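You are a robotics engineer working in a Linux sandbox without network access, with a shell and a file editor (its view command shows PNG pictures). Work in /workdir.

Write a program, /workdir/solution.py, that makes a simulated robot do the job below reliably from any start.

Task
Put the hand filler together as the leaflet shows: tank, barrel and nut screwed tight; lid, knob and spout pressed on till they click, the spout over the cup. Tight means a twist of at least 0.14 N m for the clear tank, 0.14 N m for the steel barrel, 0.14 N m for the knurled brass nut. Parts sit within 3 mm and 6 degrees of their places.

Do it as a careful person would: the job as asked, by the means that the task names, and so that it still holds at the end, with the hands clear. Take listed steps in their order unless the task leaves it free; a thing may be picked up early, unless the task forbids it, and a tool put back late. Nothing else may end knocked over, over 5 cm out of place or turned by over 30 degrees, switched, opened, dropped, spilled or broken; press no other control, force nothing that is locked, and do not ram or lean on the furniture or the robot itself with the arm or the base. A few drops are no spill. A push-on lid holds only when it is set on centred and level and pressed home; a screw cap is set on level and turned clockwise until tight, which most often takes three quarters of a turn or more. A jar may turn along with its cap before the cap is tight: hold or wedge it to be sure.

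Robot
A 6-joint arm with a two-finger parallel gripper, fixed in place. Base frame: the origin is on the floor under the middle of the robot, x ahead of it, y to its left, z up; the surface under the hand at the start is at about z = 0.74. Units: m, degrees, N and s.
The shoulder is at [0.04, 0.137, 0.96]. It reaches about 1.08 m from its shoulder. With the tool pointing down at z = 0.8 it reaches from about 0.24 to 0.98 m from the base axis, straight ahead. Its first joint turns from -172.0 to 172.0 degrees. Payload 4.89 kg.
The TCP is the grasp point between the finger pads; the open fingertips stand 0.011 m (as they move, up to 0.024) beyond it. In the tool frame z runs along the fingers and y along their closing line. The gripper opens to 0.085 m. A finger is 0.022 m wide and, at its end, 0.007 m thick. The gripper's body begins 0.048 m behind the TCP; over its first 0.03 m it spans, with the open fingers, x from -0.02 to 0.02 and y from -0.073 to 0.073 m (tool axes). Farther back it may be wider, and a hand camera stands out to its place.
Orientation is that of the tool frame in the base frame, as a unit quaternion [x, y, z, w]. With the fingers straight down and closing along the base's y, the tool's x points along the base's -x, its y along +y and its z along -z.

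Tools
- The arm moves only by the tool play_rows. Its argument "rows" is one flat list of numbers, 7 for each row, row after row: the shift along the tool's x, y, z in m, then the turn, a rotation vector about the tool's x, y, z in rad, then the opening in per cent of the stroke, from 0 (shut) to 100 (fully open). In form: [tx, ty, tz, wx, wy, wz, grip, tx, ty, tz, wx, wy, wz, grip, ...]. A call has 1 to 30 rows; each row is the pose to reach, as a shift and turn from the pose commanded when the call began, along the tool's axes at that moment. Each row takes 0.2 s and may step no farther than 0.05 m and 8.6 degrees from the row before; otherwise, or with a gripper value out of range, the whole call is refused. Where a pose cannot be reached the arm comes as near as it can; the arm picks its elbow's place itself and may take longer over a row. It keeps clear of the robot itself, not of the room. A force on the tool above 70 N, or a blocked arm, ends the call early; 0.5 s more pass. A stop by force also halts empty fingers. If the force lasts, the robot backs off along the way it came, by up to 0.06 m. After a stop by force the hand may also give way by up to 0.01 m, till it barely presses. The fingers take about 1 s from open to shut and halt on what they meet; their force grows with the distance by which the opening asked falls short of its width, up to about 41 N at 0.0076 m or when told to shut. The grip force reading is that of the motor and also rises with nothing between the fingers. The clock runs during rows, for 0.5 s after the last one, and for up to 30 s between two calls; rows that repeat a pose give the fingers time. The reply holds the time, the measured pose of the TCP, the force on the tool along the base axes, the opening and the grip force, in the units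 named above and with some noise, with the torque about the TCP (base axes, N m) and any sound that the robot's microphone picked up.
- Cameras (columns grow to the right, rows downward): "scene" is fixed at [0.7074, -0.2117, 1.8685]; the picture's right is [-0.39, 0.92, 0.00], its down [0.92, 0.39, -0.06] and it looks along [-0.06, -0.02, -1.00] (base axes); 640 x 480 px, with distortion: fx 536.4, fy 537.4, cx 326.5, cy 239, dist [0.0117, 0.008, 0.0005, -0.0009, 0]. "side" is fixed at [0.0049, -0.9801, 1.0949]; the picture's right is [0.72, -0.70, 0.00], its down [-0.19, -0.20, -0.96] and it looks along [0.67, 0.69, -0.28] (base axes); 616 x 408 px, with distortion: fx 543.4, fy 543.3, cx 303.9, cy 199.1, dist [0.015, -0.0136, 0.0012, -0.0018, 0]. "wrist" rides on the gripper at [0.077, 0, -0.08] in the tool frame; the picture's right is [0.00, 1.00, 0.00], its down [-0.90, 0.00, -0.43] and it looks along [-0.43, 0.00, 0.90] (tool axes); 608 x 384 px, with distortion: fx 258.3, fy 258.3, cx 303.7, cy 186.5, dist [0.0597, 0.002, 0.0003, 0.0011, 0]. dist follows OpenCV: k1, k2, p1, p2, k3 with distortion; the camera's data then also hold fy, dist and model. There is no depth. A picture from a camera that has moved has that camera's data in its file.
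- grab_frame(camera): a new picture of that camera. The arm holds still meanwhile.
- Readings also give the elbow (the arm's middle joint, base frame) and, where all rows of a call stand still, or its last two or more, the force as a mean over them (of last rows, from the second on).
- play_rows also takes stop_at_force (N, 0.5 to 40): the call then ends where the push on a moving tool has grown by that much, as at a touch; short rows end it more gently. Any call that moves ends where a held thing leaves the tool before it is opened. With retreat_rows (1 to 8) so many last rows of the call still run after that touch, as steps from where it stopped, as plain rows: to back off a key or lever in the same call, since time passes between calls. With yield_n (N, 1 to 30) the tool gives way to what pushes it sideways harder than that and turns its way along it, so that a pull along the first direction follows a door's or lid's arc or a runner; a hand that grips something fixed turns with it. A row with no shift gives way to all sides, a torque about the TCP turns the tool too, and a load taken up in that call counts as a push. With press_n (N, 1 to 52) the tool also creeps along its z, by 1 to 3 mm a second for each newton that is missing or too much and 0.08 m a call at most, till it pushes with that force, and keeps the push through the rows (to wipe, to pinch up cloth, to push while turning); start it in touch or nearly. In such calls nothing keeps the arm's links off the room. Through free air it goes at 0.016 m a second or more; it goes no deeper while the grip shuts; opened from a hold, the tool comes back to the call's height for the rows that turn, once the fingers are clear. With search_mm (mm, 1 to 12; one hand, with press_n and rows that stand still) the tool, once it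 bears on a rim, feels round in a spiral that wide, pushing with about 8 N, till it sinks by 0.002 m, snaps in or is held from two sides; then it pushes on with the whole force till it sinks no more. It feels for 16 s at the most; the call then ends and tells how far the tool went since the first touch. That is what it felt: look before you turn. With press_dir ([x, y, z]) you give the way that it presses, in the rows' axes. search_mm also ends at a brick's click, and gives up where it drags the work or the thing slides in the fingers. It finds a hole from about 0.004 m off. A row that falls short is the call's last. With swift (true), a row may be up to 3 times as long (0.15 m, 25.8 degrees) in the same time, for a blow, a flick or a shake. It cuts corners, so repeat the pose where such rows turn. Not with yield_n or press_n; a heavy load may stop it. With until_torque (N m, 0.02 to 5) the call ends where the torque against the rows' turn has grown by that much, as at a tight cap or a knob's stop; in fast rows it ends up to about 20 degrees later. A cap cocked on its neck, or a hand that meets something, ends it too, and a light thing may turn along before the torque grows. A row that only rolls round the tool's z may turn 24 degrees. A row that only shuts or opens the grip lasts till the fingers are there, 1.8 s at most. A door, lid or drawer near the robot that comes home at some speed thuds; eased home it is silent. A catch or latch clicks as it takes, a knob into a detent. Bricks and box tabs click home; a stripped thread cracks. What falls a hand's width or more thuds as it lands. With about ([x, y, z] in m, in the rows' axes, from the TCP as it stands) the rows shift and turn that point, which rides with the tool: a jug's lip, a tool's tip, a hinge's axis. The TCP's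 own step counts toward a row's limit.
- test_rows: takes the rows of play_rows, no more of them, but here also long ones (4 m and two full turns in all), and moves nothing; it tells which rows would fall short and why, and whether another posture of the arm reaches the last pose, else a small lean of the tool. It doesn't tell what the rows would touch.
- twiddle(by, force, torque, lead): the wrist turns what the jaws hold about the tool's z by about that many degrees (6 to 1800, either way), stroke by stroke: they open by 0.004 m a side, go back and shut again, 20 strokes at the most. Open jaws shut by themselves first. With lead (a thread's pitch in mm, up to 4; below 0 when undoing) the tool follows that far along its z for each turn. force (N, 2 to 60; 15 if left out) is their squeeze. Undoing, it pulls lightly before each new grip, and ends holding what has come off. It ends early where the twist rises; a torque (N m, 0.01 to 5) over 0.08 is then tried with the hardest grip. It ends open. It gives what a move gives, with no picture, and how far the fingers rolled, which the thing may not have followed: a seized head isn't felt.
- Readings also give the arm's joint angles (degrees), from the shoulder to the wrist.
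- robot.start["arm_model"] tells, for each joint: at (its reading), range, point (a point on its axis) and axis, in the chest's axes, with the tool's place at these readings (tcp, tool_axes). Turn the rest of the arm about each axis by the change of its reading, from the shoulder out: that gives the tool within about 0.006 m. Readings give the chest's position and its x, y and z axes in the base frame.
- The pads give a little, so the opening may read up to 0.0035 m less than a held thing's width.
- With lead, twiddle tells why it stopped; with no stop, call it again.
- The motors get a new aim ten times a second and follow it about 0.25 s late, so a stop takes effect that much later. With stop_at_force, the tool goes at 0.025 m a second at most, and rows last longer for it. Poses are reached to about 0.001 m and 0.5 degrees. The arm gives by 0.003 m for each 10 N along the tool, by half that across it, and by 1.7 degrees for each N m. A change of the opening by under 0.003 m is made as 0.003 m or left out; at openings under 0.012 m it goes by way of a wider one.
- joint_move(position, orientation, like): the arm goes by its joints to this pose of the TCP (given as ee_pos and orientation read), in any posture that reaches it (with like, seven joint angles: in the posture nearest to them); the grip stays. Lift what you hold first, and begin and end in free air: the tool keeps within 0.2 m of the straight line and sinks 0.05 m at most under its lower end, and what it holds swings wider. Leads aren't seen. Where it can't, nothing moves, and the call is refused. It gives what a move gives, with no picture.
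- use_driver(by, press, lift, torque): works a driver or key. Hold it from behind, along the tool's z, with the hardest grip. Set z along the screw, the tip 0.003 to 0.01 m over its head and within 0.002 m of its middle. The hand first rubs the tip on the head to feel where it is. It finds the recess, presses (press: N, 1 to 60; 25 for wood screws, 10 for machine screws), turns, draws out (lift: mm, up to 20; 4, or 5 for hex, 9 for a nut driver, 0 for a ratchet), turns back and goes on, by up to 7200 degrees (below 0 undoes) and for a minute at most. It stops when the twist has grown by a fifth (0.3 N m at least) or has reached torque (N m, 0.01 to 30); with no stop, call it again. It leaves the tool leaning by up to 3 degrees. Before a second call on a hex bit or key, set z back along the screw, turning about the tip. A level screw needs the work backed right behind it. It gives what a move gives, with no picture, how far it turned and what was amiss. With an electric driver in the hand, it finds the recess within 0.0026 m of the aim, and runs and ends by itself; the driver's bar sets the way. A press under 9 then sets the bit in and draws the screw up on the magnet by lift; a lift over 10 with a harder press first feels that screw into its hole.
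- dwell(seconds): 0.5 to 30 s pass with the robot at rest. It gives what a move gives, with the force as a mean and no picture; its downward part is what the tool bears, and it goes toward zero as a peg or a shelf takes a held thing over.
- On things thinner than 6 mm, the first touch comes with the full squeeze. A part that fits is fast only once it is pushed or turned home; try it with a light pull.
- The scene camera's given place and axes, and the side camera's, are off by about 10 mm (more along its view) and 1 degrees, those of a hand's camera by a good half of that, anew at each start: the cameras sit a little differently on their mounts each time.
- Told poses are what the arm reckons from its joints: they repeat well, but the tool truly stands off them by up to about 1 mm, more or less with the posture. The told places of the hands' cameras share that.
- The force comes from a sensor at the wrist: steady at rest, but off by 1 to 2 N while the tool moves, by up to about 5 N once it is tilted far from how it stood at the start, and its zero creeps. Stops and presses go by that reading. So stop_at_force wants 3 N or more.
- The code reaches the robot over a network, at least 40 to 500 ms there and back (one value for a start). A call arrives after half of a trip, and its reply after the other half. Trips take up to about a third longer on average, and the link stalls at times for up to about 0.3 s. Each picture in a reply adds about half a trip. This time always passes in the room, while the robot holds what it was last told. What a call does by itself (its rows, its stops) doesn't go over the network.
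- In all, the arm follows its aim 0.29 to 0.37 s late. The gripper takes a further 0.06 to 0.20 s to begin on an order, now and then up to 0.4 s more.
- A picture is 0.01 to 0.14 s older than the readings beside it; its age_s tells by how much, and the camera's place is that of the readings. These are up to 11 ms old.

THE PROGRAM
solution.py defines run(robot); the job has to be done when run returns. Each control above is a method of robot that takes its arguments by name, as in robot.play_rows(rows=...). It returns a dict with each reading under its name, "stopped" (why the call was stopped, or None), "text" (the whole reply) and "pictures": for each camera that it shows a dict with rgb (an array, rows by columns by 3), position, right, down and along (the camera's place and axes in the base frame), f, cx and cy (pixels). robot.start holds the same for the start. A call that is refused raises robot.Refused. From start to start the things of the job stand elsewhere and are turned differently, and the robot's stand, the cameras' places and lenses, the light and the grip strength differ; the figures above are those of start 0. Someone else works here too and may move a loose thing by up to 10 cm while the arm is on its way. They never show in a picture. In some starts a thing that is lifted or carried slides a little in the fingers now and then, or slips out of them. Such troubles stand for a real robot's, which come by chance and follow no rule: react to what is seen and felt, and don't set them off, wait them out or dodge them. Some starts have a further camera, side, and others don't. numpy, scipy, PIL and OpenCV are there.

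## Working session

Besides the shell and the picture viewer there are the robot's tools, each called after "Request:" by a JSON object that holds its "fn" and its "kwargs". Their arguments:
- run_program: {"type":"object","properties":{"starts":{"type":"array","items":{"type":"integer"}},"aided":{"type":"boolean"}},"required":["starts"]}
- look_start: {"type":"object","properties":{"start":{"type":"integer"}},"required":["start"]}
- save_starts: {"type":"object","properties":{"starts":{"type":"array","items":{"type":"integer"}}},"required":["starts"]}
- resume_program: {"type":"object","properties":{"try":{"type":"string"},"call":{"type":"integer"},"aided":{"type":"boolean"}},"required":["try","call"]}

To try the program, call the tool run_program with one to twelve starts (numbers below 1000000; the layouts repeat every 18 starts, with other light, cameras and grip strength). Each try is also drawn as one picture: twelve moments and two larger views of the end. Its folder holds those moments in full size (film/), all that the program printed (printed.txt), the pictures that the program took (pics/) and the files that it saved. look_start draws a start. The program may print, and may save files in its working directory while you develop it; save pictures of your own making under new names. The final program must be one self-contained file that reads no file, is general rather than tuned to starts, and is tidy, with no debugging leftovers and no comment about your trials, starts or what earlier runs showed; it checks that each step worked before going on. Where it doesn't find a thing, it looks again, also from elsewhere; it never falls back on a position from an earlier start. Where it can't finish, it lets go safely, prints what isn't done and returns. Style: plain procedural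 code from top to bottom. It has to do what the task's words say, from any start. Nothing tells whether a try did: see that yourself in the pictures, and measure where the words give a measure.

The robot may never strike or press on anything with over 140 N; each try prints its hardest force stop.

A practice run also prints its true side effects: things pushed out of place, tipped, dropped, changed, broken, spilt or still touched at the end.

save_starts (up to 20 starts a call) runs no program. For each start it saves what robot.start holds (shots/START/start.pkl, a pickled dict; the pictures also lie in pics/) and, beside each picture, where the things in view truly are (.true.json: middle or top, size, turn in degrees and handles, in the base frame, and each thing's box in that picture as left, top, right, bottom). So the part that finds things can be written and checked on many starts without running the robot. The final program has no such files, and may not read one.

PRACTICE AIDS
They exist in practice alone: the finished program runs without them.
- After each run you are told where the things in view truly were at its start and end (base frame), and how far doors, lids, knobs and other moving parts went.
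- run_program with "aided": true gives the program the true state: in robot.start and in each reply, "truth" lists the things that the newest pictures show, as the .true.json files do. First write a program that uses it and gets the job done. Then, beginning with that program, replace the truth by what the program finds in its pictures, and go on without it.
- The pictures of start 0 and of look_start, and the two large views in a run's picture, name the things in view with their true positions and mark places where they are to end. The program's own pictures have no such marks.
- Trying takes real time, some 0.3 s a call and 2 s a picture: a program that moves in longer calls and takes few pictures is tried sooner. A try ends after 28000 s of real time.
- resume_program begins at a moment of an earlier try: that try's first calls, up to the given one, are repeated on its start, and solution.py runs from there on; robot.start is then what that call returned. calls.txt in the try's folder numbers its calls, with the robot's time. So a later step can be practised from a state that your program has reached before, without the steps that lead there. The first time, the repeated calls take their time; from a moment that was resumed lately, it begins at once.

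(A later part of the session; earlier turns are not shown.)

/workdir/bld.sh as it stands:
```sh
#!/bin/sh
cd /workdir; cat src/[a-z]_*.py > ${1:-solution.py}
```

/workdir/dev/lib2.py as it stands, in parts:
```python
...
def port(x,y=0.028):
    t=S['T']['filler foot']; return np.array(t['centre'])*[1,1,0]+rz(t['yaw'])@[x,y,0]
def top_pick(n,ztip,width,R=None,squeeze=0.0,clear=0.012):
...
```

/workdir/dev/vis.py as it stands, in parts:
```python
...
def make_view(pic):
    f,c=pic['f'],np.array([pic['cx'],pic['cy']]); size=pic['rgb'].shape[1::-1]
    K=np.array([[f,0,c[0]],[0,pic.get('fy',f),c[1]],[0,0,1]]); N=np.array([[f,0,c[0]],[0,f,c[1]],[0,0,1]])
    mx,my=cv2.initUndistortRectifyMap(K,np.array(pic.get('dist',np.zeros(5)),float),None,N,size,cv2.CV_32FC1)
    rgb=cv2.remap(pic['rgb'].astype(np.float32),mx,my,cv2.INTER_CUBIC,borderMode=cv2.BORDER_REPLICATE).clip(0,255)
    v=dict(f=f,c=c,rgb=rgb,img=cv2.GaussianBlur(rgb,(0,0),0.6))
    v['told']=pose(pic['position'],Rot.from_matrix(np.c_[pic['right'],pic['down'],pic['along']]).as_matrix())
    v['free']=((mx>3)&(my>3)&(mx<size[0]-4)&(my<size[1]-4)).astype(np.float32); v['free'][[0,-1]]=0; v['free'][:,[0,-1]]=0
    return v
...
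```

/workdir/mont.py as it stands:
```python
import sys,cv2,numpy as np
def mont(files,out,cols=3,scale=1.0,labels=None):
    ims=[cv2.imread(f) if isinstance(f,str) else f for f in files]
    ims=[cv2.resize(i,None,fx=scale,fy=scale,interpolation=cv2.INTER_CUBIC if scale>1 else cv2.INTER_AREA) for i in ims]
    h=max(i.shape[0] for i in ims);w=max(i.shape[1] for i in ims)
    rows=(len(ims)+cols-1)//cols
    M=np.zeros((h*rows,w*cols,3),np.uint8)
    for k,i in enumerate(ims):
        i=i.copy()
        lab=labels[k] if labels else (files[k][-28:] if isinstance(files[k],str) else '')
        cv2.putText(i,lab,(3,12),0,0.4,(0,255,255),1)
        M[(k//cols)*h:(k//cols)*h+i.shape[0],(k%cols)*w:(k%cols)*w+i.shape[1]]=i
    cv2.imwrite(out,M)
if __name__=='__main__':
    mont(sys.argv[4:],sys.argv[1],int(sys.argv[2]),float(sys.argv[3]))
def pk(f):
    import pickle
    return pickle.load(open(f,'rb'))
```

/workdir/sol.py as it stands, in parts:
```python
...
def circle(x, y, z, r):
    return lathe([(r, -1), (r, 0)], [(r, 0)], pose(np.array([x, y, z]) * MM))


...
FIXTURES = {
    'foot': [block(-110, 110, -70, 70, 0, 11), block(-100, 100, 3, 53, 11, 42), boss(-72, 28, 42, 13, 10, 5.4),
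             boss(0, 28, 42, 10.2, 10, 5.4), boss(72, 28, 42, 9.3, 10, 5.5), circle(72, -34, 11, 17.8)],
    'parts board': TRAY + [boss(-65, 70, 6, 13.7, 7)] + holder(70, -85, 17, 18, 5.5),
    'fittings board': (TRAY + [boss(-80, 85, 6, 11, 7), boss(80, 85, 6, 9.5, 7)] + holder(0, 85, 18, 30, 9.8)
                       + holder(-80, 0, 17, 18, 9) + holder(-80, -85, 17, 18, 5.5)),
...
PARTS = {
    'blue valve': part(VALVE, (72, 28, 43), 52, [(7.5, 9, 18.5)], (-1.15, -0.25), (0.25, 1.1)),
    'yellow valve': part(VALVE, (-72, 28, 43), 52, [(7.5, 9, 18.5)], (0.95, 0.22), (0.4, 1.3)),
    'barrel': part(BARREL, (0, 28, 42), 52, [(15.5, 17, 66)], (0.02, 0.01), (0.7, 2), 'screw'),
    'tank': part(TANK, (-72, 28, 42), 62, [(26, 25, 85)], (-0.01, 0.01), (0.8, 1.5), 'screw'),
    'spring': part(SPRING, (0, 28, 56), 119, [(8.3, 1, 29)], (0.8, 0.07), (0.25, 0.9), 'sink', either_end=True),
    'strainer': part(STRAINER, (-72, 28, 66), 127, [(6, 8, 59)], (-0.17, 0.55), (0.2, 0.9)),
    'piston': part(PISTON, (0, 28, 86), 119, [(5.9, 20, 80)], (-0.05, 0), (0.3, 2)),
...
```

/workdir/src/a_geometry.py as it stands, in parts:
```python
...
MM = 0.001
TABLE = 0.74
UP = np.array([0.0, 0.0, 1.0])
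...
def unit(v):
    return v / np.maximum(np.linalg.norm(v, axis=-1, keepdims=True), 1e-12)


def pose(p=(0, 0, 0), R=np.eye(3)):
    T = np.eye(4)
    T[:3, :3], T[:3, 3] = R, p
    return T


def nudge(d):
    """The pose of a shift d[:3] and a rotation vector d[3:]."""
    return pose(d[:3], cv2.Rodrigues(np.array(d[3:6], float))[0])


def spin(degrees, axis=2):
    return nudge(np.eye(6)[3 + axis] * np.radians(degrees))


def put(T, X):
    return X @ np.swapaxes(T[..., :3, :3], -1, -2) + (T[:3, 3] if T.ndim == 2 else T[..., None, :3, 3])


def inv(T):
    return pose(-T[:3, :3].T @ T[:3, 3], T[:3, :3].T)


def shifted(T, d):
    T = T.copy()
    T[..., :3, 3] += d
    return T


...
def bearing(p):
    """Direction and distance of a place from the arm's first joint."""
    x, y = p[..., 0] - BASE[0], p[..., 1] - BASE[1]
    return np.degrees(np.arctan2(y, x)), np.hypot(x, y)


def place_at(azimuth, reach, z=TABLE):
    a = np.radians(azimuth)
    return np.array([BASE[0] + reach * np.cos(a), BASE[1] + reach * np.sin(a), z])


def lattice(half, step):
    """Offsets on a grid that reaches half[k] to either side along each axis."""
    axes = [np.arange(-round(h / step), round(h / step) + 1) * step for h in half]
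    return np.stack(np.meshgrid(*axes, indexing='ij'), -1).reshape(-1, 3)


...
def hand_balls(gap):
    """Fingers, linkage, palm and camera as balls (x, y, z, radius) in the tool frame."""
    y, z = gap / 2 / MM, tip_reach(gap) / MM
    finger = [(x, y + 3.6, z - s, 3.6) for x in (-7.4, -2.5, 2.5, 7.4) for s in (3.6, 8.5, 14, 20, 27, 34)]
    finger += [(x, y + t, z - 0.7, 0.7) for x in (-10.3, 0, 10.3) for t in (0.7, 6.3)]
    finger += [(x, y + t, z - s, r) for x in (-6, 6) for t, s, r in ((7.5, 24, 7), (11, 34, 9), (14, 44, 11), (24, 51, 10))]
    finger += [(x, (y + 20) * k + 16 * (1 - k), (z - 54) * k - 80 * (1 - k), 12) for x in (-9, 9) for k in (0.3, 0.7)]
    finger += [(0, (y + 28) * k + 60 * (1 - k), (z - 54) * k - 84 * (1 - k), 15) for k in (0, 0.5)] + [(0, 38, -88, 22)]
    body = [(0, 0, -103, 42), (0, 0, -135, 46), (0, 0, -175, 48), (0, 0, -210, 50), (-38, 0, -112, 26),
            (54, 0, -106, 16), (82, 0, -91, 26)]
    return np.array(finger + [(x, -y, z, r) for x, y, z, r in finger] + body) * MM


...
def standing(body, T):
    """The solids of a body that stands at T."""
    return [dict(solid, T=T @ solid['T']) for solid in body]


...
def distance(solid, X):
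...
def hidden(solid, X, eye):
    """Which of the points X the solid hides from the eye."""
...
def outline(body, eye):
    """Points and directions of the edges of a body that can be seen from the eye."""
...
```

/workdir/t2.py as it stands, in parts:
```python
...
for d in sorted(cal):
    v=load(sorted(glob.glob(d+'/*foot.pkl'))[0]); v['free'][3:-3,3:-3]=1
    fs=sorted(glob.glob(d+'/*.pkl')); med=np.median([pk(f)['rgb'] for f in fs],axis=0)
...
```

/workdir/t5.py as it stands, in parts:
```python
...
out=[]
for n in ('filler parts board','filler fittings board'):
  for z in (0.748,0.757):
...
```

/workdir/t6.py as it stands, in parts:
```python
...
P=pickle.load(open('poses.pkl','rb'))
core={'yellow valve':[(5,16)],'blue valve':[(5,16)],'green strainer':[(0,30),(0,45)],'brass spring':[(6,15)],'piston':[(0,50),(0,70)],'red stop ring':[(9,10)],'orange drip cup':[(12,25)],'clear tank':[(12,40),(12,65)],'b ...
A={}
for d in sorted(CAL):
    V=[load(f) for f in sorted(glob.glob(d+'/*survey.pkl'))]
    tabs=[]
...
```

View /workdir/v/a.png

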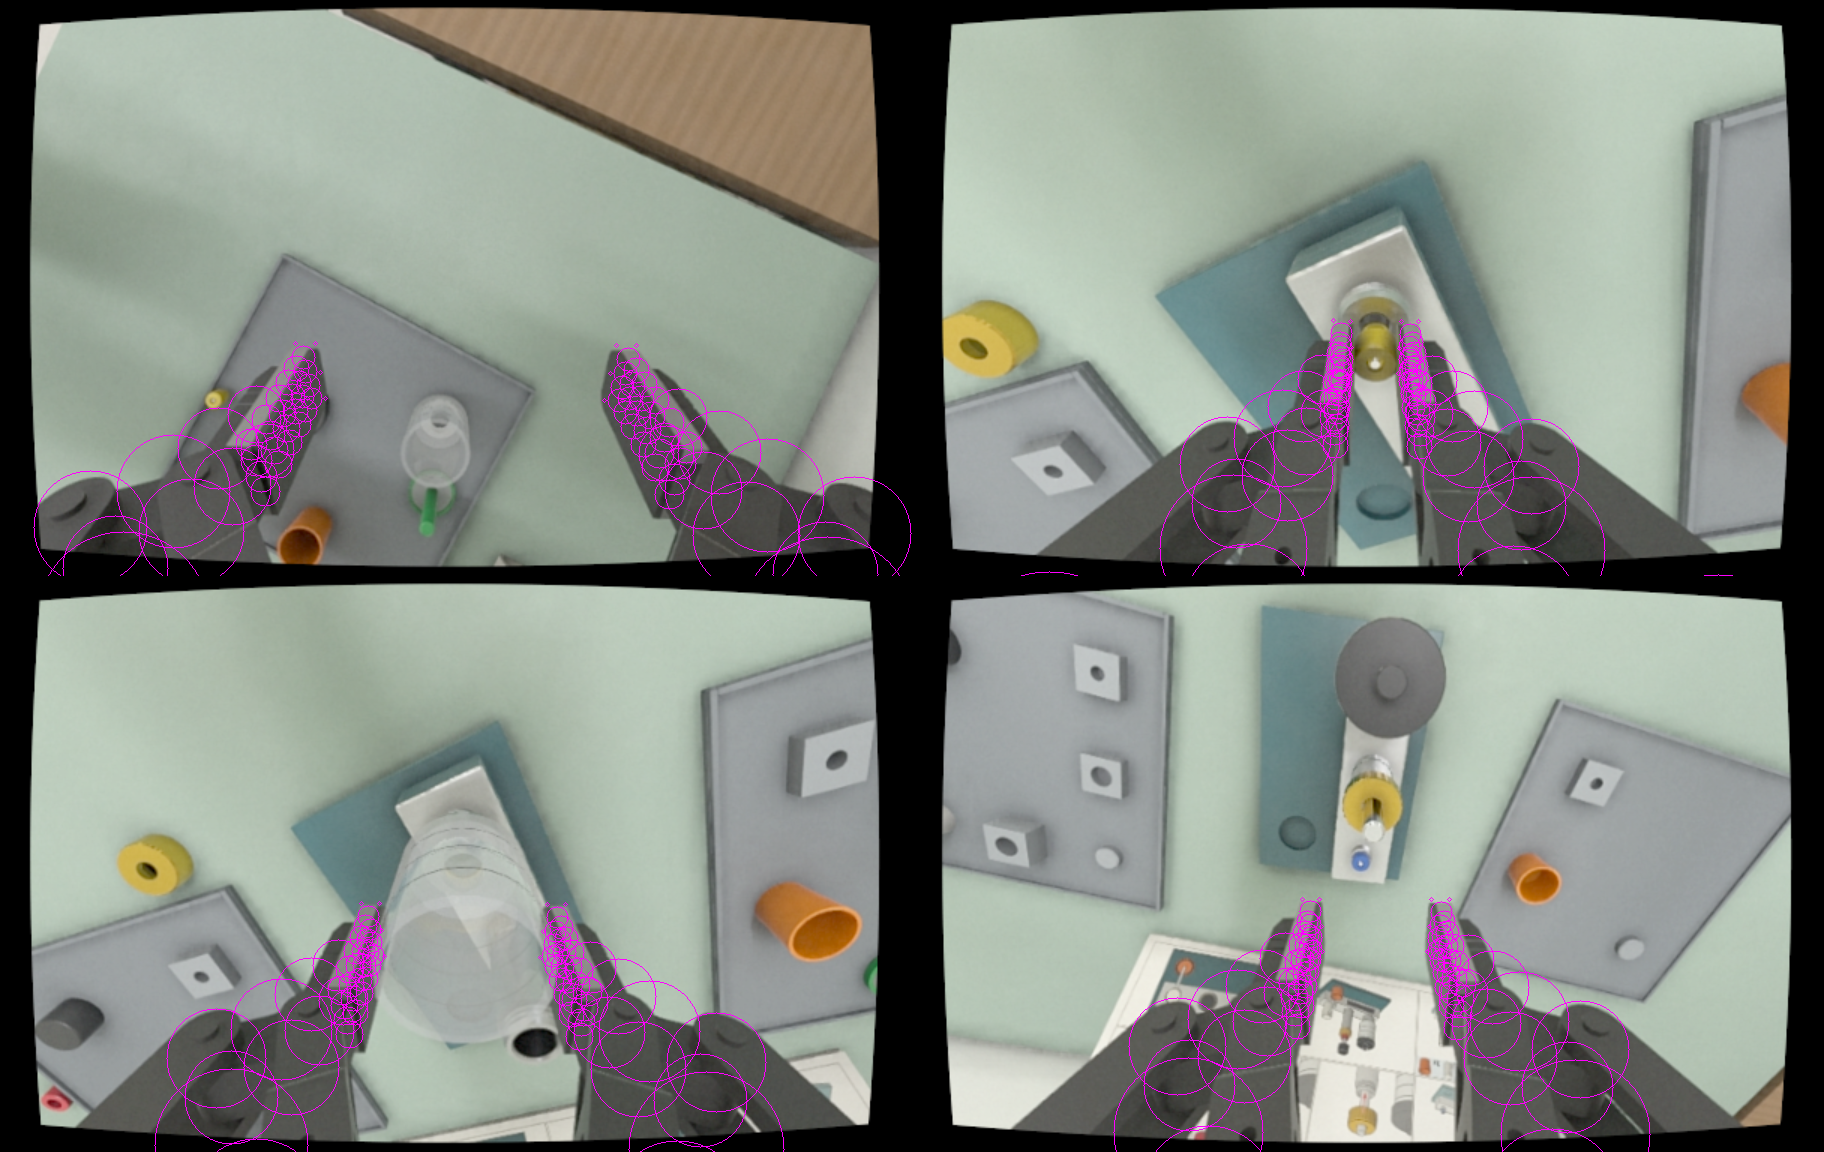

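View /workdir/v/b.png

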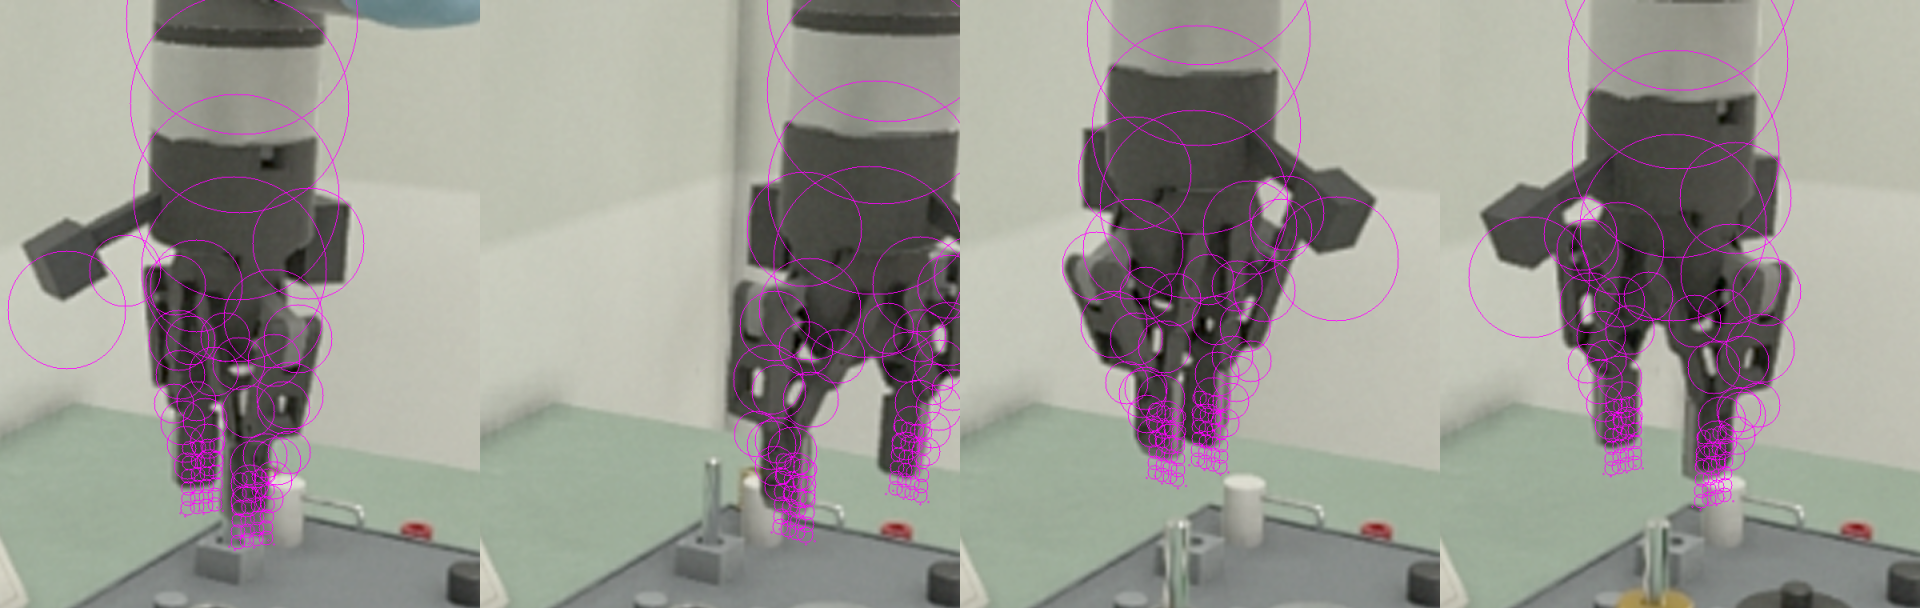

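```bash
cd /workdir/src; python - <<'E'
s=open('a_geometry.py').read()
a=s.index("    finger += [(x, y + t, z - s, r) for x in (-6, 6)"); b=s.index("    body = [(0, 0, -103")
s=s[:a]+'''    finger += [(x, y + t, z - s, r) for x in (-6, 6) for t, s, r in ((7, 20, 6.5), (8.5, 29, 8), (11, 38, 10), (14, 48, 13))]
    lean = np.radians(133) - np.arccos((y - 5.5) / 57.5) * -1 - np.pi
    knuckle = np.array([30.6 + 32 * np.cos(lean), -83.5 + 32 * np.sin(lean)])
    finger += [(x, *(k * np.array([y + 25, z - 51]) + (1 - k) * knuckle), 11) for x in (-6, 6) for k in (0, 0.33, 0.67, 1)]
    finger += [(x, *(k * np.array([y + 10, z - 48]) + (1 - k) * np.array([15, -78])), 11) for x in (-10, 10) for k in (0.2, 0.6)]
    finger += [(0, 38, -85, 22)]
'''+s[b:]
s=s.replace("lean = np.radians(133) - np.arccos((y - 5.5) / 57.5) * -1 - np.pi","lean = np.radians(33) - np.arcsin((y - 5.5) / 57.5)")
open('a_geometry.py','w').write(s)
E
cat > c_vision.py <<'E'


# ---------------------------------------------------------------- pictures

TABLE_TINT = np.float32([0.93, 1.09, 0.94])

world = dict(
    mount=np.eye(4),  # how the wrist camera sits off its told place
    fixtures={},      # poses of the foot, the boards and the leaflet
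    parts={},         # poses of the parts that lie about or are fitted
    fitted=[],
    table=None,       # the colour of the table top
    edge=None,        # the table's outline
)


def project(view, X):
    """Pixels and depths of points in the base frame."""
    X = put(view['C'], X)
    return X[..., :2] / np.maximum(X[..., 2:], 1e-3) * view['f'] + view['c'], X[..., 2]


def sample(image, uv, how=cv2.INTER_LINEAR):
    flat = uv.reshape(-1, 2).astype(np.float32)
    padded = np.vstack([flat, np.zeros((1024 - len(flat) % 1024, 2), np.float32)]).reshape(-1, 1024, 2)
    out = cv2.remap(image, padded, None, how).reshape(-1, *image.shape[2:])
    return out[:len(flat)].reshape(*uv.shape[:-1], *image.shape[2:])


def make_view(picture, tool, gap):
    f, c, size = picture['f'], np.array([picture['cx'], picture['cy']]), picture['rgb'].shape[1::-1]
    lens, plain = (np.array([[f, 0, c[0]], [0, fy, c[1]], [0, 0, 1]]) for fy in (picture.get('fy', f), f))
    x, y = cv2.initUndistortRectifyMap(lens, np.array(picture.get('dist', [0] * 5), float), None, plain, size, cv2.CV_32FC1)
    rgb = cv2.remap(picture['rgb'].astype(np.float32), x, y, cv2.INTER_CUBIC, borderMode=cv2.BORDER_REPLICATE)
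    valid = (x > 3) & (y > 3) & (x < size[0] - 4) & (y < size[1] - 4)
    valid[[0, -1]] = valid[:, [0, -1]] = False
    axes = Rotation.from_matrix(np.c_[picture['right'], picture['down'], picture['along']]).as_matrix()
    view = dict(f=f, c=c, image=cv2.GaussianBlur(rgb.clip(1, 255), (0, 0), 0.6), valid=valid, tool=tool, gap=gap,
                told=pose(picture['position'], axes))
    return place_view(view)


def place_view(view):
    """Applies the camera's calibration, and notes for each pixel how far the view is free of the hand."""
    view['C'] = world['mount'] @ inv(view['told'])
    view['eye'] = inv(view['C'])[:3, 3]
    view['near'] = view['valid'].astype(np.float32) * 9
    balls = hand_balls(view['gap'])
    uv, depth = project(view, put(view['tool'], balls[:, :3]))
    for k in np.argsort(-depth):
        if depth[k] > 0.025:
            size = int(view['f'] * (1.15 * balls[k, 3] + 0.8 * MM) / depth[k]) + 1
            cv2.circle(view['near'], tuple(int(u) for u in uv[k]), size, float(depth[k] - balls[k, 3]), -1)
    view['near'] *= view['valid']
    view['maps'] = {}
    return view


def in_sight(view, X):
    uv, depth = project(view, X)
    return (depth > 0.03) & (depth < sample(view['near'], uv, cv2.INTER_NEAREST))


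def edge_maps(view, spread):
    """Edge strength for twelve directions, widened by spread pixels."""
    if spread not in view['maps']:
        image = cv2.GaussianBlur(view['image'], (0, 0), 0.7)
        level = image.mean(2, keepdims=True) + 40
        gx, gy = (cv2.Sobel(image, cv2.CV_32F, k, 1 - k, ksize=3, scale=0.125) / level for k in (1, 0))
        xx, xy, yy = (gx * gx).sum(2), (gx * gy).sum(2), (gy * gy).sum(2)
        a = np.arange(12, dtype=np.float32)[:, None, None] * np.float32(np.pi / 12)
        g = np.sqrt(np.maximum(np.cos(a) ** 2 * xx + np.sin(2 * a) * xy + np.sin(a) ** 2 * yy, 0))
        g = np.maximum(g - 1.5 * np.roll(g, 6, axis=0) - 0.005, 0)
        g = (255 * g / (g + 0.04) * (view['near'] > 1)).astype(np.uint8)
        disc = cv2.getStructuringElement(cv2.MORPH_ELLIPSE, (2 * spread + 1,) * 2)
        view['maps'][spread] = np.array([cv2.GaussianBlur(cv2.dilate(m, disc), (0, 0), 0.3 + spread / 2) for m in g])
    return view['maps'][spread]


def scan(views, body, T, offsets, spread=0, count=80):
    """How well the outline of a body at T, shifted by each of the offsets, lies on edges of the pictures."""
    total, weight = np.zeros((2, len(offsets)))
    for view in views:
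        X, D = outline(body, put(inv(T), view['eye']))
        uv, depth = project(view, put(T, X))
        way = project(view, put(T, X + 1e-4 * D))[0] - uv
        length = np.linalg.norm(way, axis=1) * depth
        k = np.searchsorted(np.cumsum(length), (np.arange(count) + 0.5) / count * length.sum())
        heading = np.round(np.arctan2(way[k, 0], -way[k, 1]) / np.pi * 12).astype(int) % 12
        P = (put(view['C'] @ T, X[k]).astype(np.float32) + (offsets @ view['C'][:3, :3].T).astype(np.float32)[:, None]).T
        x, y = (np.clip(P[i] / np.maximum(P[2], 1e-3) * np.float32(view['f']) + np.float32(view['c'][i] + 0.5),
                        0, view['near'].shape[1 - i] - 1).astype(int) for i in (0, 1))
        total += edge_maps(view, spread)[heading[:, None], y, x].mean(0) / 255
        weight += (view['near'][y, x] > 1).mean(0)
    return total / (weight + 0.25)


def match(view, body, T, reach, others):
    """For the visible outline points of a body: the nearest edge across each, and a weight."""
    X, D = outline(body, put(inv(T), view['eye']))
    uv, depth = project(view, put(T, X))
    way = project(view, put(T, X + 1e-4 * D))[0] - uv
    length = np.minimum(np.linalg.norm(way, axis=1) * depth / (1e-4 * view['f']), 1)
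    keep = in_sight(view, put(T, X)) & (length > 0.15)
    for solid in others:
        keep &= ~hidden(solid, put(T, X), view['eye'])
    X, uv, way, length = X[keep], uv[keep], unit(way[keep]), length[keep]
    across = way[:, ::-1] * [1, -1]
    s = np.arange(-reach - 1, reach + 1.01, 0.5)
    line = sum(sample(view['image'], (uv + k * way)[:, None] + across[:, None] * s[:, None]) for k in (-1, 0, 1)) / 3
    g = np.linalg.norm(line[:, 2:] - line[:, :-2], axis=2) / (line[:, 1:-1].mean(2) + 40)
    a, b, c, s = g[:, :-2], g[:, 1:-1], g[:, 2:], s[2:-2]
    merit = ((b >= a) & (b > c)) * b / (b + 0.15) * np.exp(-(s / reach) ** 2)
    best = np.arange(len(X)), merit.argmax(1)
    a, b, c, found = a[best], b[best], c[best], merit[best] > 0
    offset = s[best[1]] + found * 0.25 * (a - c) / np.minimum(a - 2 * b + c, -1e-9)
    return X, uv + across * offset[:, None], across, found * b * b / (b * b + 0.08 ** 2) * length, length


def fit(views, body, T, loose, reaches=(4, 3, 2, 1.5, 1.5), pivot=np.zeros(3), others=(), mount=None):
    """Moves the pose T till the body's outline lies on the pictures' edges; returns it and the share that does.

    loose: how far it may be off along and about the base axes. With mount, the camera's seat is fitted too."""
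    centre = pose(put(T, pivot))
    loose = np.r_[loose, [] if mount is None else mount] + 1e-7
    start = world['mount']

    def state(x):
        seat = nudge(x[6:]) @ start if len(x) > 6 else start
        cameras = [seat @ inv(view['told']) for view in views]
        return centre @ nudge(x) @ inv(centre) @ T, [dict(v, C=C, eye=inv(C)[:3, 3]) for v, C in zip(views, cameras)], seat

    def misses(x):
        at, seen, _ = state(x)
        return np.concatenate([((project(v, put(at, m[0]))[0] - m[1]) * m[2]).sum(1) for v, m in zip(seen, matches)])

    x = np.zeros(len(loose))
    for reach in reaches:
        at, seen, _ = state(x)
        matches = [match(view, body, at, reach, others) for view in seen]
        strength, length = (np.concatenate([m[k] for m in matches]) for k in (3, 4))
        r = misses(x)
        J = np.stack([(misses(x + d) - r) / 1e-5 for d in np.eye(len(x)) * 1e-5], 1)
        step = 0 * x
        for width in (0.5, 0.4, 0.3, 0.2):
            w = strength / (1 + ((r + J @ step) / (width * reach)) ** 2) ** 2 / 4
            step = -np.linalg.solve(J.T @ (J * w[:, None]) + np.diag(loose ** -2), J.T @ (w * r) + x / loose ** 2)
        x = x + step
    at, _, world['mount'] = state(x)
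    return at, (strength / (1 + (misses(x) / 0.6) ** 2)).sum() / (length.sum() + 8)


def colours(view):
    """Each pixel's brightness against the table's, and its red-blue and green tints."""
    if 'colours' not in view:
        a = view['image'] / world['table'] * TABLE_TINT
        level = a.mean(2)
        view['colours'] = np.dstack([level, (a[..., 0] - a[..., 2]) / level, a[..., 1] / level - 1]).astype(np.float32)
        bare = (likeness(view['colours'], *BARE) > 0.5) & (view['near'] > 1)
        if bare.mean() > 0.03:
            view['colours'][..., 0] /= np.median(level[bare])
    return view['colours']


BARE = np.array([(TABLE_TINT[0] - TABLE_TINT[2]), TABLE_TINT[1]]) / TABLE_TINT.mean() - [0, 1], (0.4, 1.8)


def likeness(colour, tint, shade):
    size = np.linalg.norm(tint)
    share = np.clip(colour[..., 1:] @ tint / size ** 2, 0.7, 1.4) if size > 0.2 else np.ones(1)
    off = np.linalg.norm((colour[..., 1:] - share[..., None] * tint) * [1, 1.5], axis=-1) / (0.05 + 0.1 * size)
    dark = np.maximum(np.maximum(shade[0] - colour[..., 0], colour[..., 0] - shade[1]), 0) / 0.08
    return np.exp(-0.5 * (off ** 2 + dark ** 2))


def vote(views, X, tint, shade):
    """How like the given colour the points X look, over the pictures that show them."""
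    total, count = np.zeros((2, *X.shape[:-1]))
    for view in views:
        seen = in_sight(view, X)
        total[seen] += likeness(sample(colours(view), project(view, X[seen])[0]), tint, shade)
        count += seen
    return total / (count + 0.1)
E
cat > d_finding.py <<'E'


# ---------------------------------------------------------------- finding things

FLAT = np.array([1, 1, 0, 0, 0, 0]), np.array([0, 0, 0, 0, 0, 1])
CELL = 0.004


def solids(without=()):
    """All known solids in the base frame."""
    things = [(FIXTURES[name], T) for name, T in world['fixtures'].items() if name not in without]
    things += [(PARTS[name]['body'], T) for name, T in world['parts'].items() if name not in without]
    return [solid for body, T in things for solid in standing(body, T)]


def solids_near(p, reach, without=()):
    return [solid for solid in solids(without) if distance(solid, p[None])[0] < reach]


def showing(views, p, most=3):
    """The pictures that show a place from nearest by."""
    around = p + lattice((0.012, 0.012, 0), 0.012)
    views = [view for view in views if in_sight(view, around).mean() > 0.6]
    return sorted(views, key=lambda view: np.linalg.norm(view['eye'] - p))[:most]


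def find_fixture(views, name, centre, span, yaws):
    """The pose and the score of a foot, board or leaflet within span of the centre."""
    body, offsets = FIXTURES[name], lattice((span, span, 0), 0.01)
    scores = np.array([scan(views, body, pose(centre) @ spin(yaw), offsets, 4, 100) for yaw in yaws])
    found = []
    for k in np.argsort(-scores.max(1))[:6]:
        T = pose(centre + offsets[scores[k].argmax()]) @ spin(yaws[k])
        found.append(fit(views, body, T, 0.01 * FLAT[0] + 0.05 * FLAT[1], (9, 7, 5, 3, 2, 2)))
    return max(found, key=lambda f: f[1])


def calibrate(views):
    """Finds the wrist camera's true seat, and the foot with it, from pictures all round the foot."""
    loose = 0.01 * FLAT[0] + 0.05 * FLAT[1] + [0, 0, 0.001, 0, 0, 0]
    world['fixtures']['foot'], score = fit(views, FIXTURES['foot'], world['fixtures']['foot'], loose,
                                           (12, 10, 8, 6, 4, 3, 2, 2), mount=[0.006] * 3 + [0.01] * 3)
    return score


def ground(centre, span):
    """A square grid of places on the table or on the boards."""
    n = 2 * round(span / CELL) + 1
    X = lattice((span, span, 0), CELL) + [centre[0], centre[1], TABLE]
    for name, T in world['fixtures'].items():
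        if 'board' in name:
            X[np.all(np.abs(put(inv(T), X)[:, :2]) < [0.13, 0.14], axis=1), 2] = TABLE + 0.006
    return X.reshape(n, n, 3)


def learn_table(views):
    """The colour of the table, and its outline as far as the pictures show it."""
    around = lattice((0.5, 0.5, 0), 0.01) + world['fixtures']['foot'][:3, 3]
    around = around[bearing(around)[1] < bearing(world['fixtures']['foot'][:3, 3])[1]]
    seen = np.vstack([sample(view['image'], project(view, around[in_sight(view, around)])[0]) for view in views])
    green = seen[:, 1] / seen.mean(1)
    world['table'] = np.median(seen[np.abs(green - np.percentile(green, 75)) < 0.015], axis=0)
    X = ground(world['fixtures']['foot'][:3, 3], 0.9)[::3, ::3]
    bare = ndimage.binary_opening(vote(views, X, *BARE) > 0.55, iterations=2)
    patches = ndimage.label(ndimage.binary_dilation(bare, iterations=3))[0] * bare
    top = X[patches == np.bincount(patches[bare]).argmax()]
    world['edge'] = cv2.convexHull(top[:, :2].astype(np.float32))[:, 0]


def on_table(X):
    """How far inside the table's outline the places lie."""
    inward = unit(np.roll(world['edge'], -1, axis=0) - world['edge'])[:, ::-1] * [-1, 1]
    return (X[..., :2] @ inward.T - (world['edge'] * inward).sum(1)).min(-1)


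def resting(name):
    """The ways in which a part comes to rest on a flat top: poses with its middle over the origin."""
    P = PARTS[name]
    outer = P['skin'] - P['middle']
    if P['round']:
        leans = np.arange(0, 91 if P['either_end'] else 181)
        height = np.array([-put(spin(lean, 1), outer)[:, 2].min() for lean in leans])
        turns = [spin(lean, 1) for lean in leans[height <= ndimage.minimum_filter1d(height, 9, mode='mirror')]]
    else:
        turns = [np.eye(4), spin(180, 1), spin(90, 1) @ spin(-11), spin(90, 1) @ spin(191)]
    return [shifted(T, -UP * put(T, outer)[:, 2].min()) @ pose(-P['middle']) for T in turns]


def tint_score(views, name, T):
    P = PARTS[name]
    inner = np.array([(r * 0.7 * np.cos(a), r * 0.7 * np.sin(a), z0 + (z1 - z0) * k) for r, z0, z1 in P['holds']
                      for k in (0.3, 0.7) for a in np.arange(5) * 1.257])
    return vote(views, put(T, inner), P['tint'], P['shade']).mean()


def refine(views, name, T, off=0.003, reaches=(4, 3, 2, 1.5, 1.5)):
    """Fits a loose part, which stays level if it stands on end."""
    P = PARTS[name]
    lean = 0 if abs(T[2, 2]) > 0.9999 else 0.12
    loose = [off, off, off, lean, lean, 0 if P['round'] and not lean else 0.15]
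    others = solids_near(put(T, P['middle']), 0.09, (name,))
    return fit(views, P['body'], T, loose, reaches, P['middle'], others)


def poses_at(views, name, p, span, step, turns):
    """Fits of a part within span of the place p, best first, from the turns that look most promising."""
    P = PARTS[name]
    offsets = lattice(span, step)
    tried = []
    for turn in turns:
        yaws = [0] if P['round'] and abs(turn[2, 2]) > 0.9999 else range(0, 360, 10 if P['height'] > 0.04 else 15)
        scores = np.array([scan(views, P['body'], pose(p) @ spin(yaw) @ turn, offsets, 1) for yaw in yaws])
        best = scores.max(1)
        peaks = np.flatnonzero(best >= ndimage.maximum_filter1d(best, 3, mode='wrap'))
        tried += [(best[k], pose(p + offsets[scores[k].argmax()]) @ spin(yaws[k]) @ turn)
                  for k in peaks[np.argsort(-best[peaks])][:2]]
    tried.sort(key=lambda t: -t[0])
    fits = [refine(views, name, T) for score, T in tried[:5] if score > 0.7 * tried[0][0]]
    return sorted(fits, key=lambda f: -f[1])


def candidates(views, name, centre, span):
    """Scored poses of a part at the places within span of the centre that have its colour."""
    P = PARTS[name]
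    X = ground(centre, span)
    lifted = X + UP * np.clip(P['height'] / 2, 0.008, 0.02)
    like = vote(views, lifted, P['tint'], P['shade']) * (on_table(X) > -0.01)
    for solid in solids((name,)):
        some = like > 0.05
        like[some] *= distance(solid, lifted[some]) > 0.002
    like = ndimage.gaussian_filter(like, P['holds'][:, 0].max() / CELL / 2)
    peaks = np.argwhere((like >= ndimage.maximum_filter(like, 11)) & (like > max(0.06, 0.4 * like.max())))
    found = []
    for i, j in sorted(peaks, key=lambda ij: -like[tuple(ij)])[:4]:
        near = showing(views, lifted[i, j])
        reach = 0.008 + 0.3 * max(P['height'], P['radius'])
        for T, score in poses_at(near, name, X[i, j], (reach, reach, 0), 0.003, resting(name)):
            found.append((T, score * np.sqrt(tint_score(near, name, T))))
    return sorted(found, key=lambda f: -f[1])
E
cd ..; ./bld.sh sol.py
cat > dev/off.py <<'E'
import sys,glob,pickle,time; sys.path[:0]=['/workdir']
from sol import *
import sol
from mont import mont,pk
np.set_printoptions(precision=4,suppress=True,linewidth=200)
TN={'blue valve':'blue valve','yellow valve':'yellow valve','barrel':'steel barrel','tank':'clear tank','spring':'brass spring','strainer':'green strainer','piston':'piston','lid':'black tank lid','nut':'knurled brass nut','ring':'red stop ring','knob':'black palm knob','cup':'orange drip cup','spout':'white spout','foot':'filler foot','parts board':'filler parts board','fittings board':'filler fittings board','leaflet':'hand filler leaflet'}
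def load(f):
    d=pk(f); v=make_view(d,pose(d['p'],d['R']),d['gap']); v['truth']={t['name']:t for t in d.get('truth') or []}; v['name']=f; return v
def reset(): world.update(mount=np.eye(4),fixtures={},parts={},fitted=[],table=None,edge=None)
def draw(v,things,scale=1.5,box=None,gamma=0.8):
    im=(255*(v['image'][:,:,::-1]/255)**gamma).astype(np.uint8); x0=y0=0
    if box is not None:
        uv=project(v,box)[0]; x0,y0=np.clip(uv.min(0)-14,0,[590,370]).astype(int); x1,y1=np.maximum(uv.max(0)+14,[x0+10,y0+10]).astype(int); im=im[y0:y1,x0:x1]; scale=scale/max(im.shape[:2])
    im=cv2.resize(im,None,fx=scale,fy=scale,interpolation=cv2.INTER_CUBIC)
    for body,T in things:
        X=put(T,outline(body,put(inv(T),v['eye']))[0]); X=X[in_sight(v,X)]
        for u in (project(v,X)[0]-[x0,y0]+0.5)*scale-0.5: cv2.circle(im,tuple((u*16).astype(int).tolist()),10,(255,0,255),-1,cv2.LINE_AA,4)
    return im
def things(): return [(FIXTURES[n],T) for n,T in world['fixtures'].items()]+[(PARTS[n]['body'],T) for n,T in world['parts'].items()]
def centre(n,T): return put(T,np.array([0,-0.0255 if n=='spout' else 0,PARTS[n]['height']/2]))
def yaw(T): return np.degrees(np.arctan2(T[1,0],T[0,0]))
wrap=lambda a:(a+180)%360-180
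RUNS=sorted(glob.glob('/workdir/runs/00[678]_*'))
E
cat > t7.py <<'E'
from dev.off import *
ims=[]; W={}
for d in RUNS:
    reset(); t0=time.time()
    V=[load(f) for f in sorted(glob.glob(d+'/*survey.pkl'))]; F=[load(f) for f in sorted(glob.glob(d+'/*foot.pkl'))]
    T={}
    for v in V+F: T.update(v['truth'])
    c=np.array(T['filler foot']['centre']); az=bearing(c)[0]
    A,s=find_fixture([V[2]],'foot',place_at(az+8,0.66),0.2,np.arange(0,360,6)); world['fixtures']['foot']=A
    msg='%s foot %.2f err %s %.1f'%(d[-10:],s,((A[:3,3]-c)[:2]*1000).round(1),wrap(yaw(A)-T['filler foot']['yaw']))
    s=calibrate(F+V[2:4]); A=world['fixtures']['foot']; [place_view(v) for v in V]
    msg+=' cal %.2f %s'%(s,((A[:3,3]-[*c[:2],.74])*1000).round(1))
    learn_table(V)
    for n,da in (('parts board',29),('fittings board',-21)):
        p=place_at(az+da,0.7); B,s=find_fixture(showing(V,p,3),n,p,0.26,np.arange(0,360,4)); world['fixtures'][n]=B; t=T[TN[n]]
        msg+=' | %s %.2f %s %.1f rel %.0f %.2f'%(n[:3],s,((B[:3,3]-t['centre'])[:2]*1000).round(1),wrap(yaw(B)-t['yaw']),bearing(B[:3,3])[0]-az,bearing(B[:3,3])[1])
    p=place_at(az+5,bearing(c)[1]+0.16); B,s=find_fixture(V[1:5],'leaflet',p,0.16,az-90+np.arange(-45,45,3)); world['fixtures']['leaflet']=B; t=T[TN['leaflet']]
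    msg+=' | leaf %.2f %s %.1f'%(s,(put(inv(B),np.array(t['centre']))*1000).round(0),wrap(yaw(B)-t['yaw']))
    print(msg,'%.0fs'%(time.time()-t0),flush=True); W[d]=pickle.loads(pickle.dumps(world))
    if len(ims)<6:
        v=V[2 if len(ims)%2 else 4]; im=draw(v,things()); uv=project(v,np.c_[world['edge'],0*world['edge'][:,0]+.74])[0]; cv2.polylines(im,[(uv*1.5).astype(np.int32)],True,(0,0,255)); ims.append(im)
mont(ims,'v/a.png',2); pickle.dump(W,open('worlds.pkl','wb'))
E
python t7.py
```

```text
06_start10 foot 0.46 err [6.  2.6] 0.1 cal 0.56 [ 0.6  0.1 -0.4] | par 0.45 [0.2 0.8] 0.5 rel 30 0.59 | fit 0.54 [ 0.4 -0.5] -0.5 rel -19 0.75 | leaf 0.58 [ -0.  95. 133.] -0.0 13s
07_start36 foot 0.32 err [-7.7  3.4] -1.2 cal 0.51 [ 0.4 -0.5  0.5] | par 0.43 [-0.5  0.6] -0.5 rel 29 0.64 | fit 0.48 [ 0.  -1.7] -0.1 rel -17 0.89 | leaf 0.53 [ -1.  93. 133.] 0.2 13s
07_start37 foot 0.37 err [-4.2 -4.4] 0.0 cal 0.45 [ 1.1 -0.  -0.1] | par 0.40 [-0.3 -0.1] 0.1 rel 29 0.58 | fit 0.43 [0.2 0.7] 0.1 rel -20 0.81 | leaf 0.57 [ -0.  94. 133.] 0.0 13s
07_start38 foot 0.60 err [-2.8 -6.5] 0.2 cal 0.55 [ 0.1 -0.1  0.3] | par 0.52 [-0.5  0.8] 0.1 rel 21 0.77 | fit 0.59 [0.4 0. ] 0.4 rel -21 0.81 | leaf 0.67 [ -1.  92. 133.] -0.1 14s
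07_start39 foot 0.40 err [-4.1  1.6] -0.4 cal 0.51 [-0.3  0.5 -0.2] | par 0.49 [0.1 0.2] 0.1 rel 33 0.57 | fit 0.54 [-0.6  1.2] 0.4 rel -16 0.85 | leaf 0.35 [  1.  91. 133.] -1.4 16s
07_start42 foot 0.54 err [-3.7 -6.5] 0.4 cal 0.54 [0.1 0.3 0.3] | par 0.46 [ 0.  -0.1] 0.0 rel 23 0.63 | fit 0.54 [0.2 0.7] 0.0 rel -21 0.88 | leaf 0.68 [  0.  94. 133.] -0.3 18s
07_start43 foot 0.39 err [ 4.2 -1.4] 0.3 cal 0.54 [ 0.3 -0.5  0.1] | par 0.50 [-0.1 -0.8] 0.4 rel 25 0.61 | fit 0.54 [ 1.1 -1.2] -0.0 rel -21 0.91 | leaf 0.64 [ -0.  93. 133.] 0.5 17s
08_start40 foot 0.35 err [10.6 -1.2] 0.4 cal 0.52 [-0.1 -0.4 -0.4] | par 0.42 [0.2 0.2] -0.1 rel 36 0.57 | fit 0.52 [0.5 0.3] -0.3 rel -16 0.81 | leaf 0.67 [ -1.  94. 133.] -0.1 17s
08_start41 foot 0.38 err [-0.6  7.1] 0.9 cal 0.52 [ 0.   0.8 -0.5] | par 0.39 [3.6 1.4] 0.3 rel 28 0.58 | fit 0.53 [0.9 0.8] 0.1 rel -21 0.81 | leaf 0.65 [  2.  94. 133.] -0.3 21s
08_start44 foot 0.43 err [-4.7  4.9] -0.4 cal 0.29 [-3.7  2.2  0.4] | par 0.45 [-1.9  0.7] 0.5 rel 28 0.56 | fit 0.43 [0.4 3.2] 0.1 rel -23 0.78 | leaf 0.68 [  3.  96. 133.] 0.5 18s
08_start45 foot 0.48 err [5.8 4.8] 0.0 cal 0.55 [ 1.1 -0.5 -0.6] | par 0.47 [1.4 0.1] 0.3 rel 28 0.58 | fit 0.61 [ 0.9 -0. ] 0.1 rel -19 0.85 | leaf 0.65 [ -0.  93. 133.] -0.3 17s
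08_start47 foot 0.40 err [0.3 6.1] 0.7 cal 0.47 [-0.7 -0.5 -0.2] | par 0.36 [-0.9 -0. ] -0.0 rel 23 0.61 | fit 0.43 [-0.6 -0.5] -0.4 rel -19 0.88 | leaf 0.58 [ -2.  94. 133.] -0.0 15s
08_start48 foot 0.46 err [-3.3  1.5] -0.6 cal 0.57 [ 0.5  0.9 -0.2] | par 0.59 [-0.   1.2] -0.3 rel 32 0.54 | fit 0.62 [0.3 0.6] 0.0 rel -20 0.74 | leaf 0.67 [  1.  95. 133.] -0.3 13s
08_start49 foot 0.56 err [ 2.3 -5.7] 0.9 cal 0.53 [ 0.6  0.2 -0.8] | par 0.49 [-0.7 -0.1] 0.3 rel 24 0.63 | fit 0.59 [-0.3 -0. ] -0.1 rel -20 0.87 | leaf 0.61 [  0.  94. 133.] 0.4 14s
08_start50 foot 0.60 err [-7.5 -4.9] -0.1 cal 0.54 [-0.6 -0.7 -0.3] | par 0.50 [0.2 0.2] 0.0 rel 26 0.66 | fit 0.61 [-0.6 -0.2] 0.2 rel -18 0.89 | leaf 0.68 [ -1.  94. 133.] 0.1 14s
08_start51 foot 0.53 err [-4.7 -2.1] 0.6 cal 0.51 [-0.2  0.6 -0.3] | par 0.48 [-0.1  0.5] -0.2 rel 32 0.59 | fit 0.55 [-0.2  0.4] -0.3 rel -20 0.77 | leaf 0.64 [ -0.  95. 133.] 0.1 15s
08_start52 foot 0.50 err [ 4.1 -2.5] -1.0 cal 0.52 [-0.9 -0.6 -0.2] | par 0.50 [-0.3  0.1] 0.1 rel 29 0.60 | fit 0.56 [-1.2  0.7] 0.1 rel -16 0.85 | leaf 0.62 [  0.  94. 133.] 0.4 15s
08_start53 foot 0.42 err [0.2 1.2] -0.3 cal 0.52 [ 0.7 -0.2 -0.2] | par 0.40 [0.1 0.8] -0.3 rel 25 0.62 | fit 0.52 [ 0.2 -0. ] -0.2 rel -19 0.88 | leaf 0.55 [ -0.  94. 133.] -0.3 15s
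```

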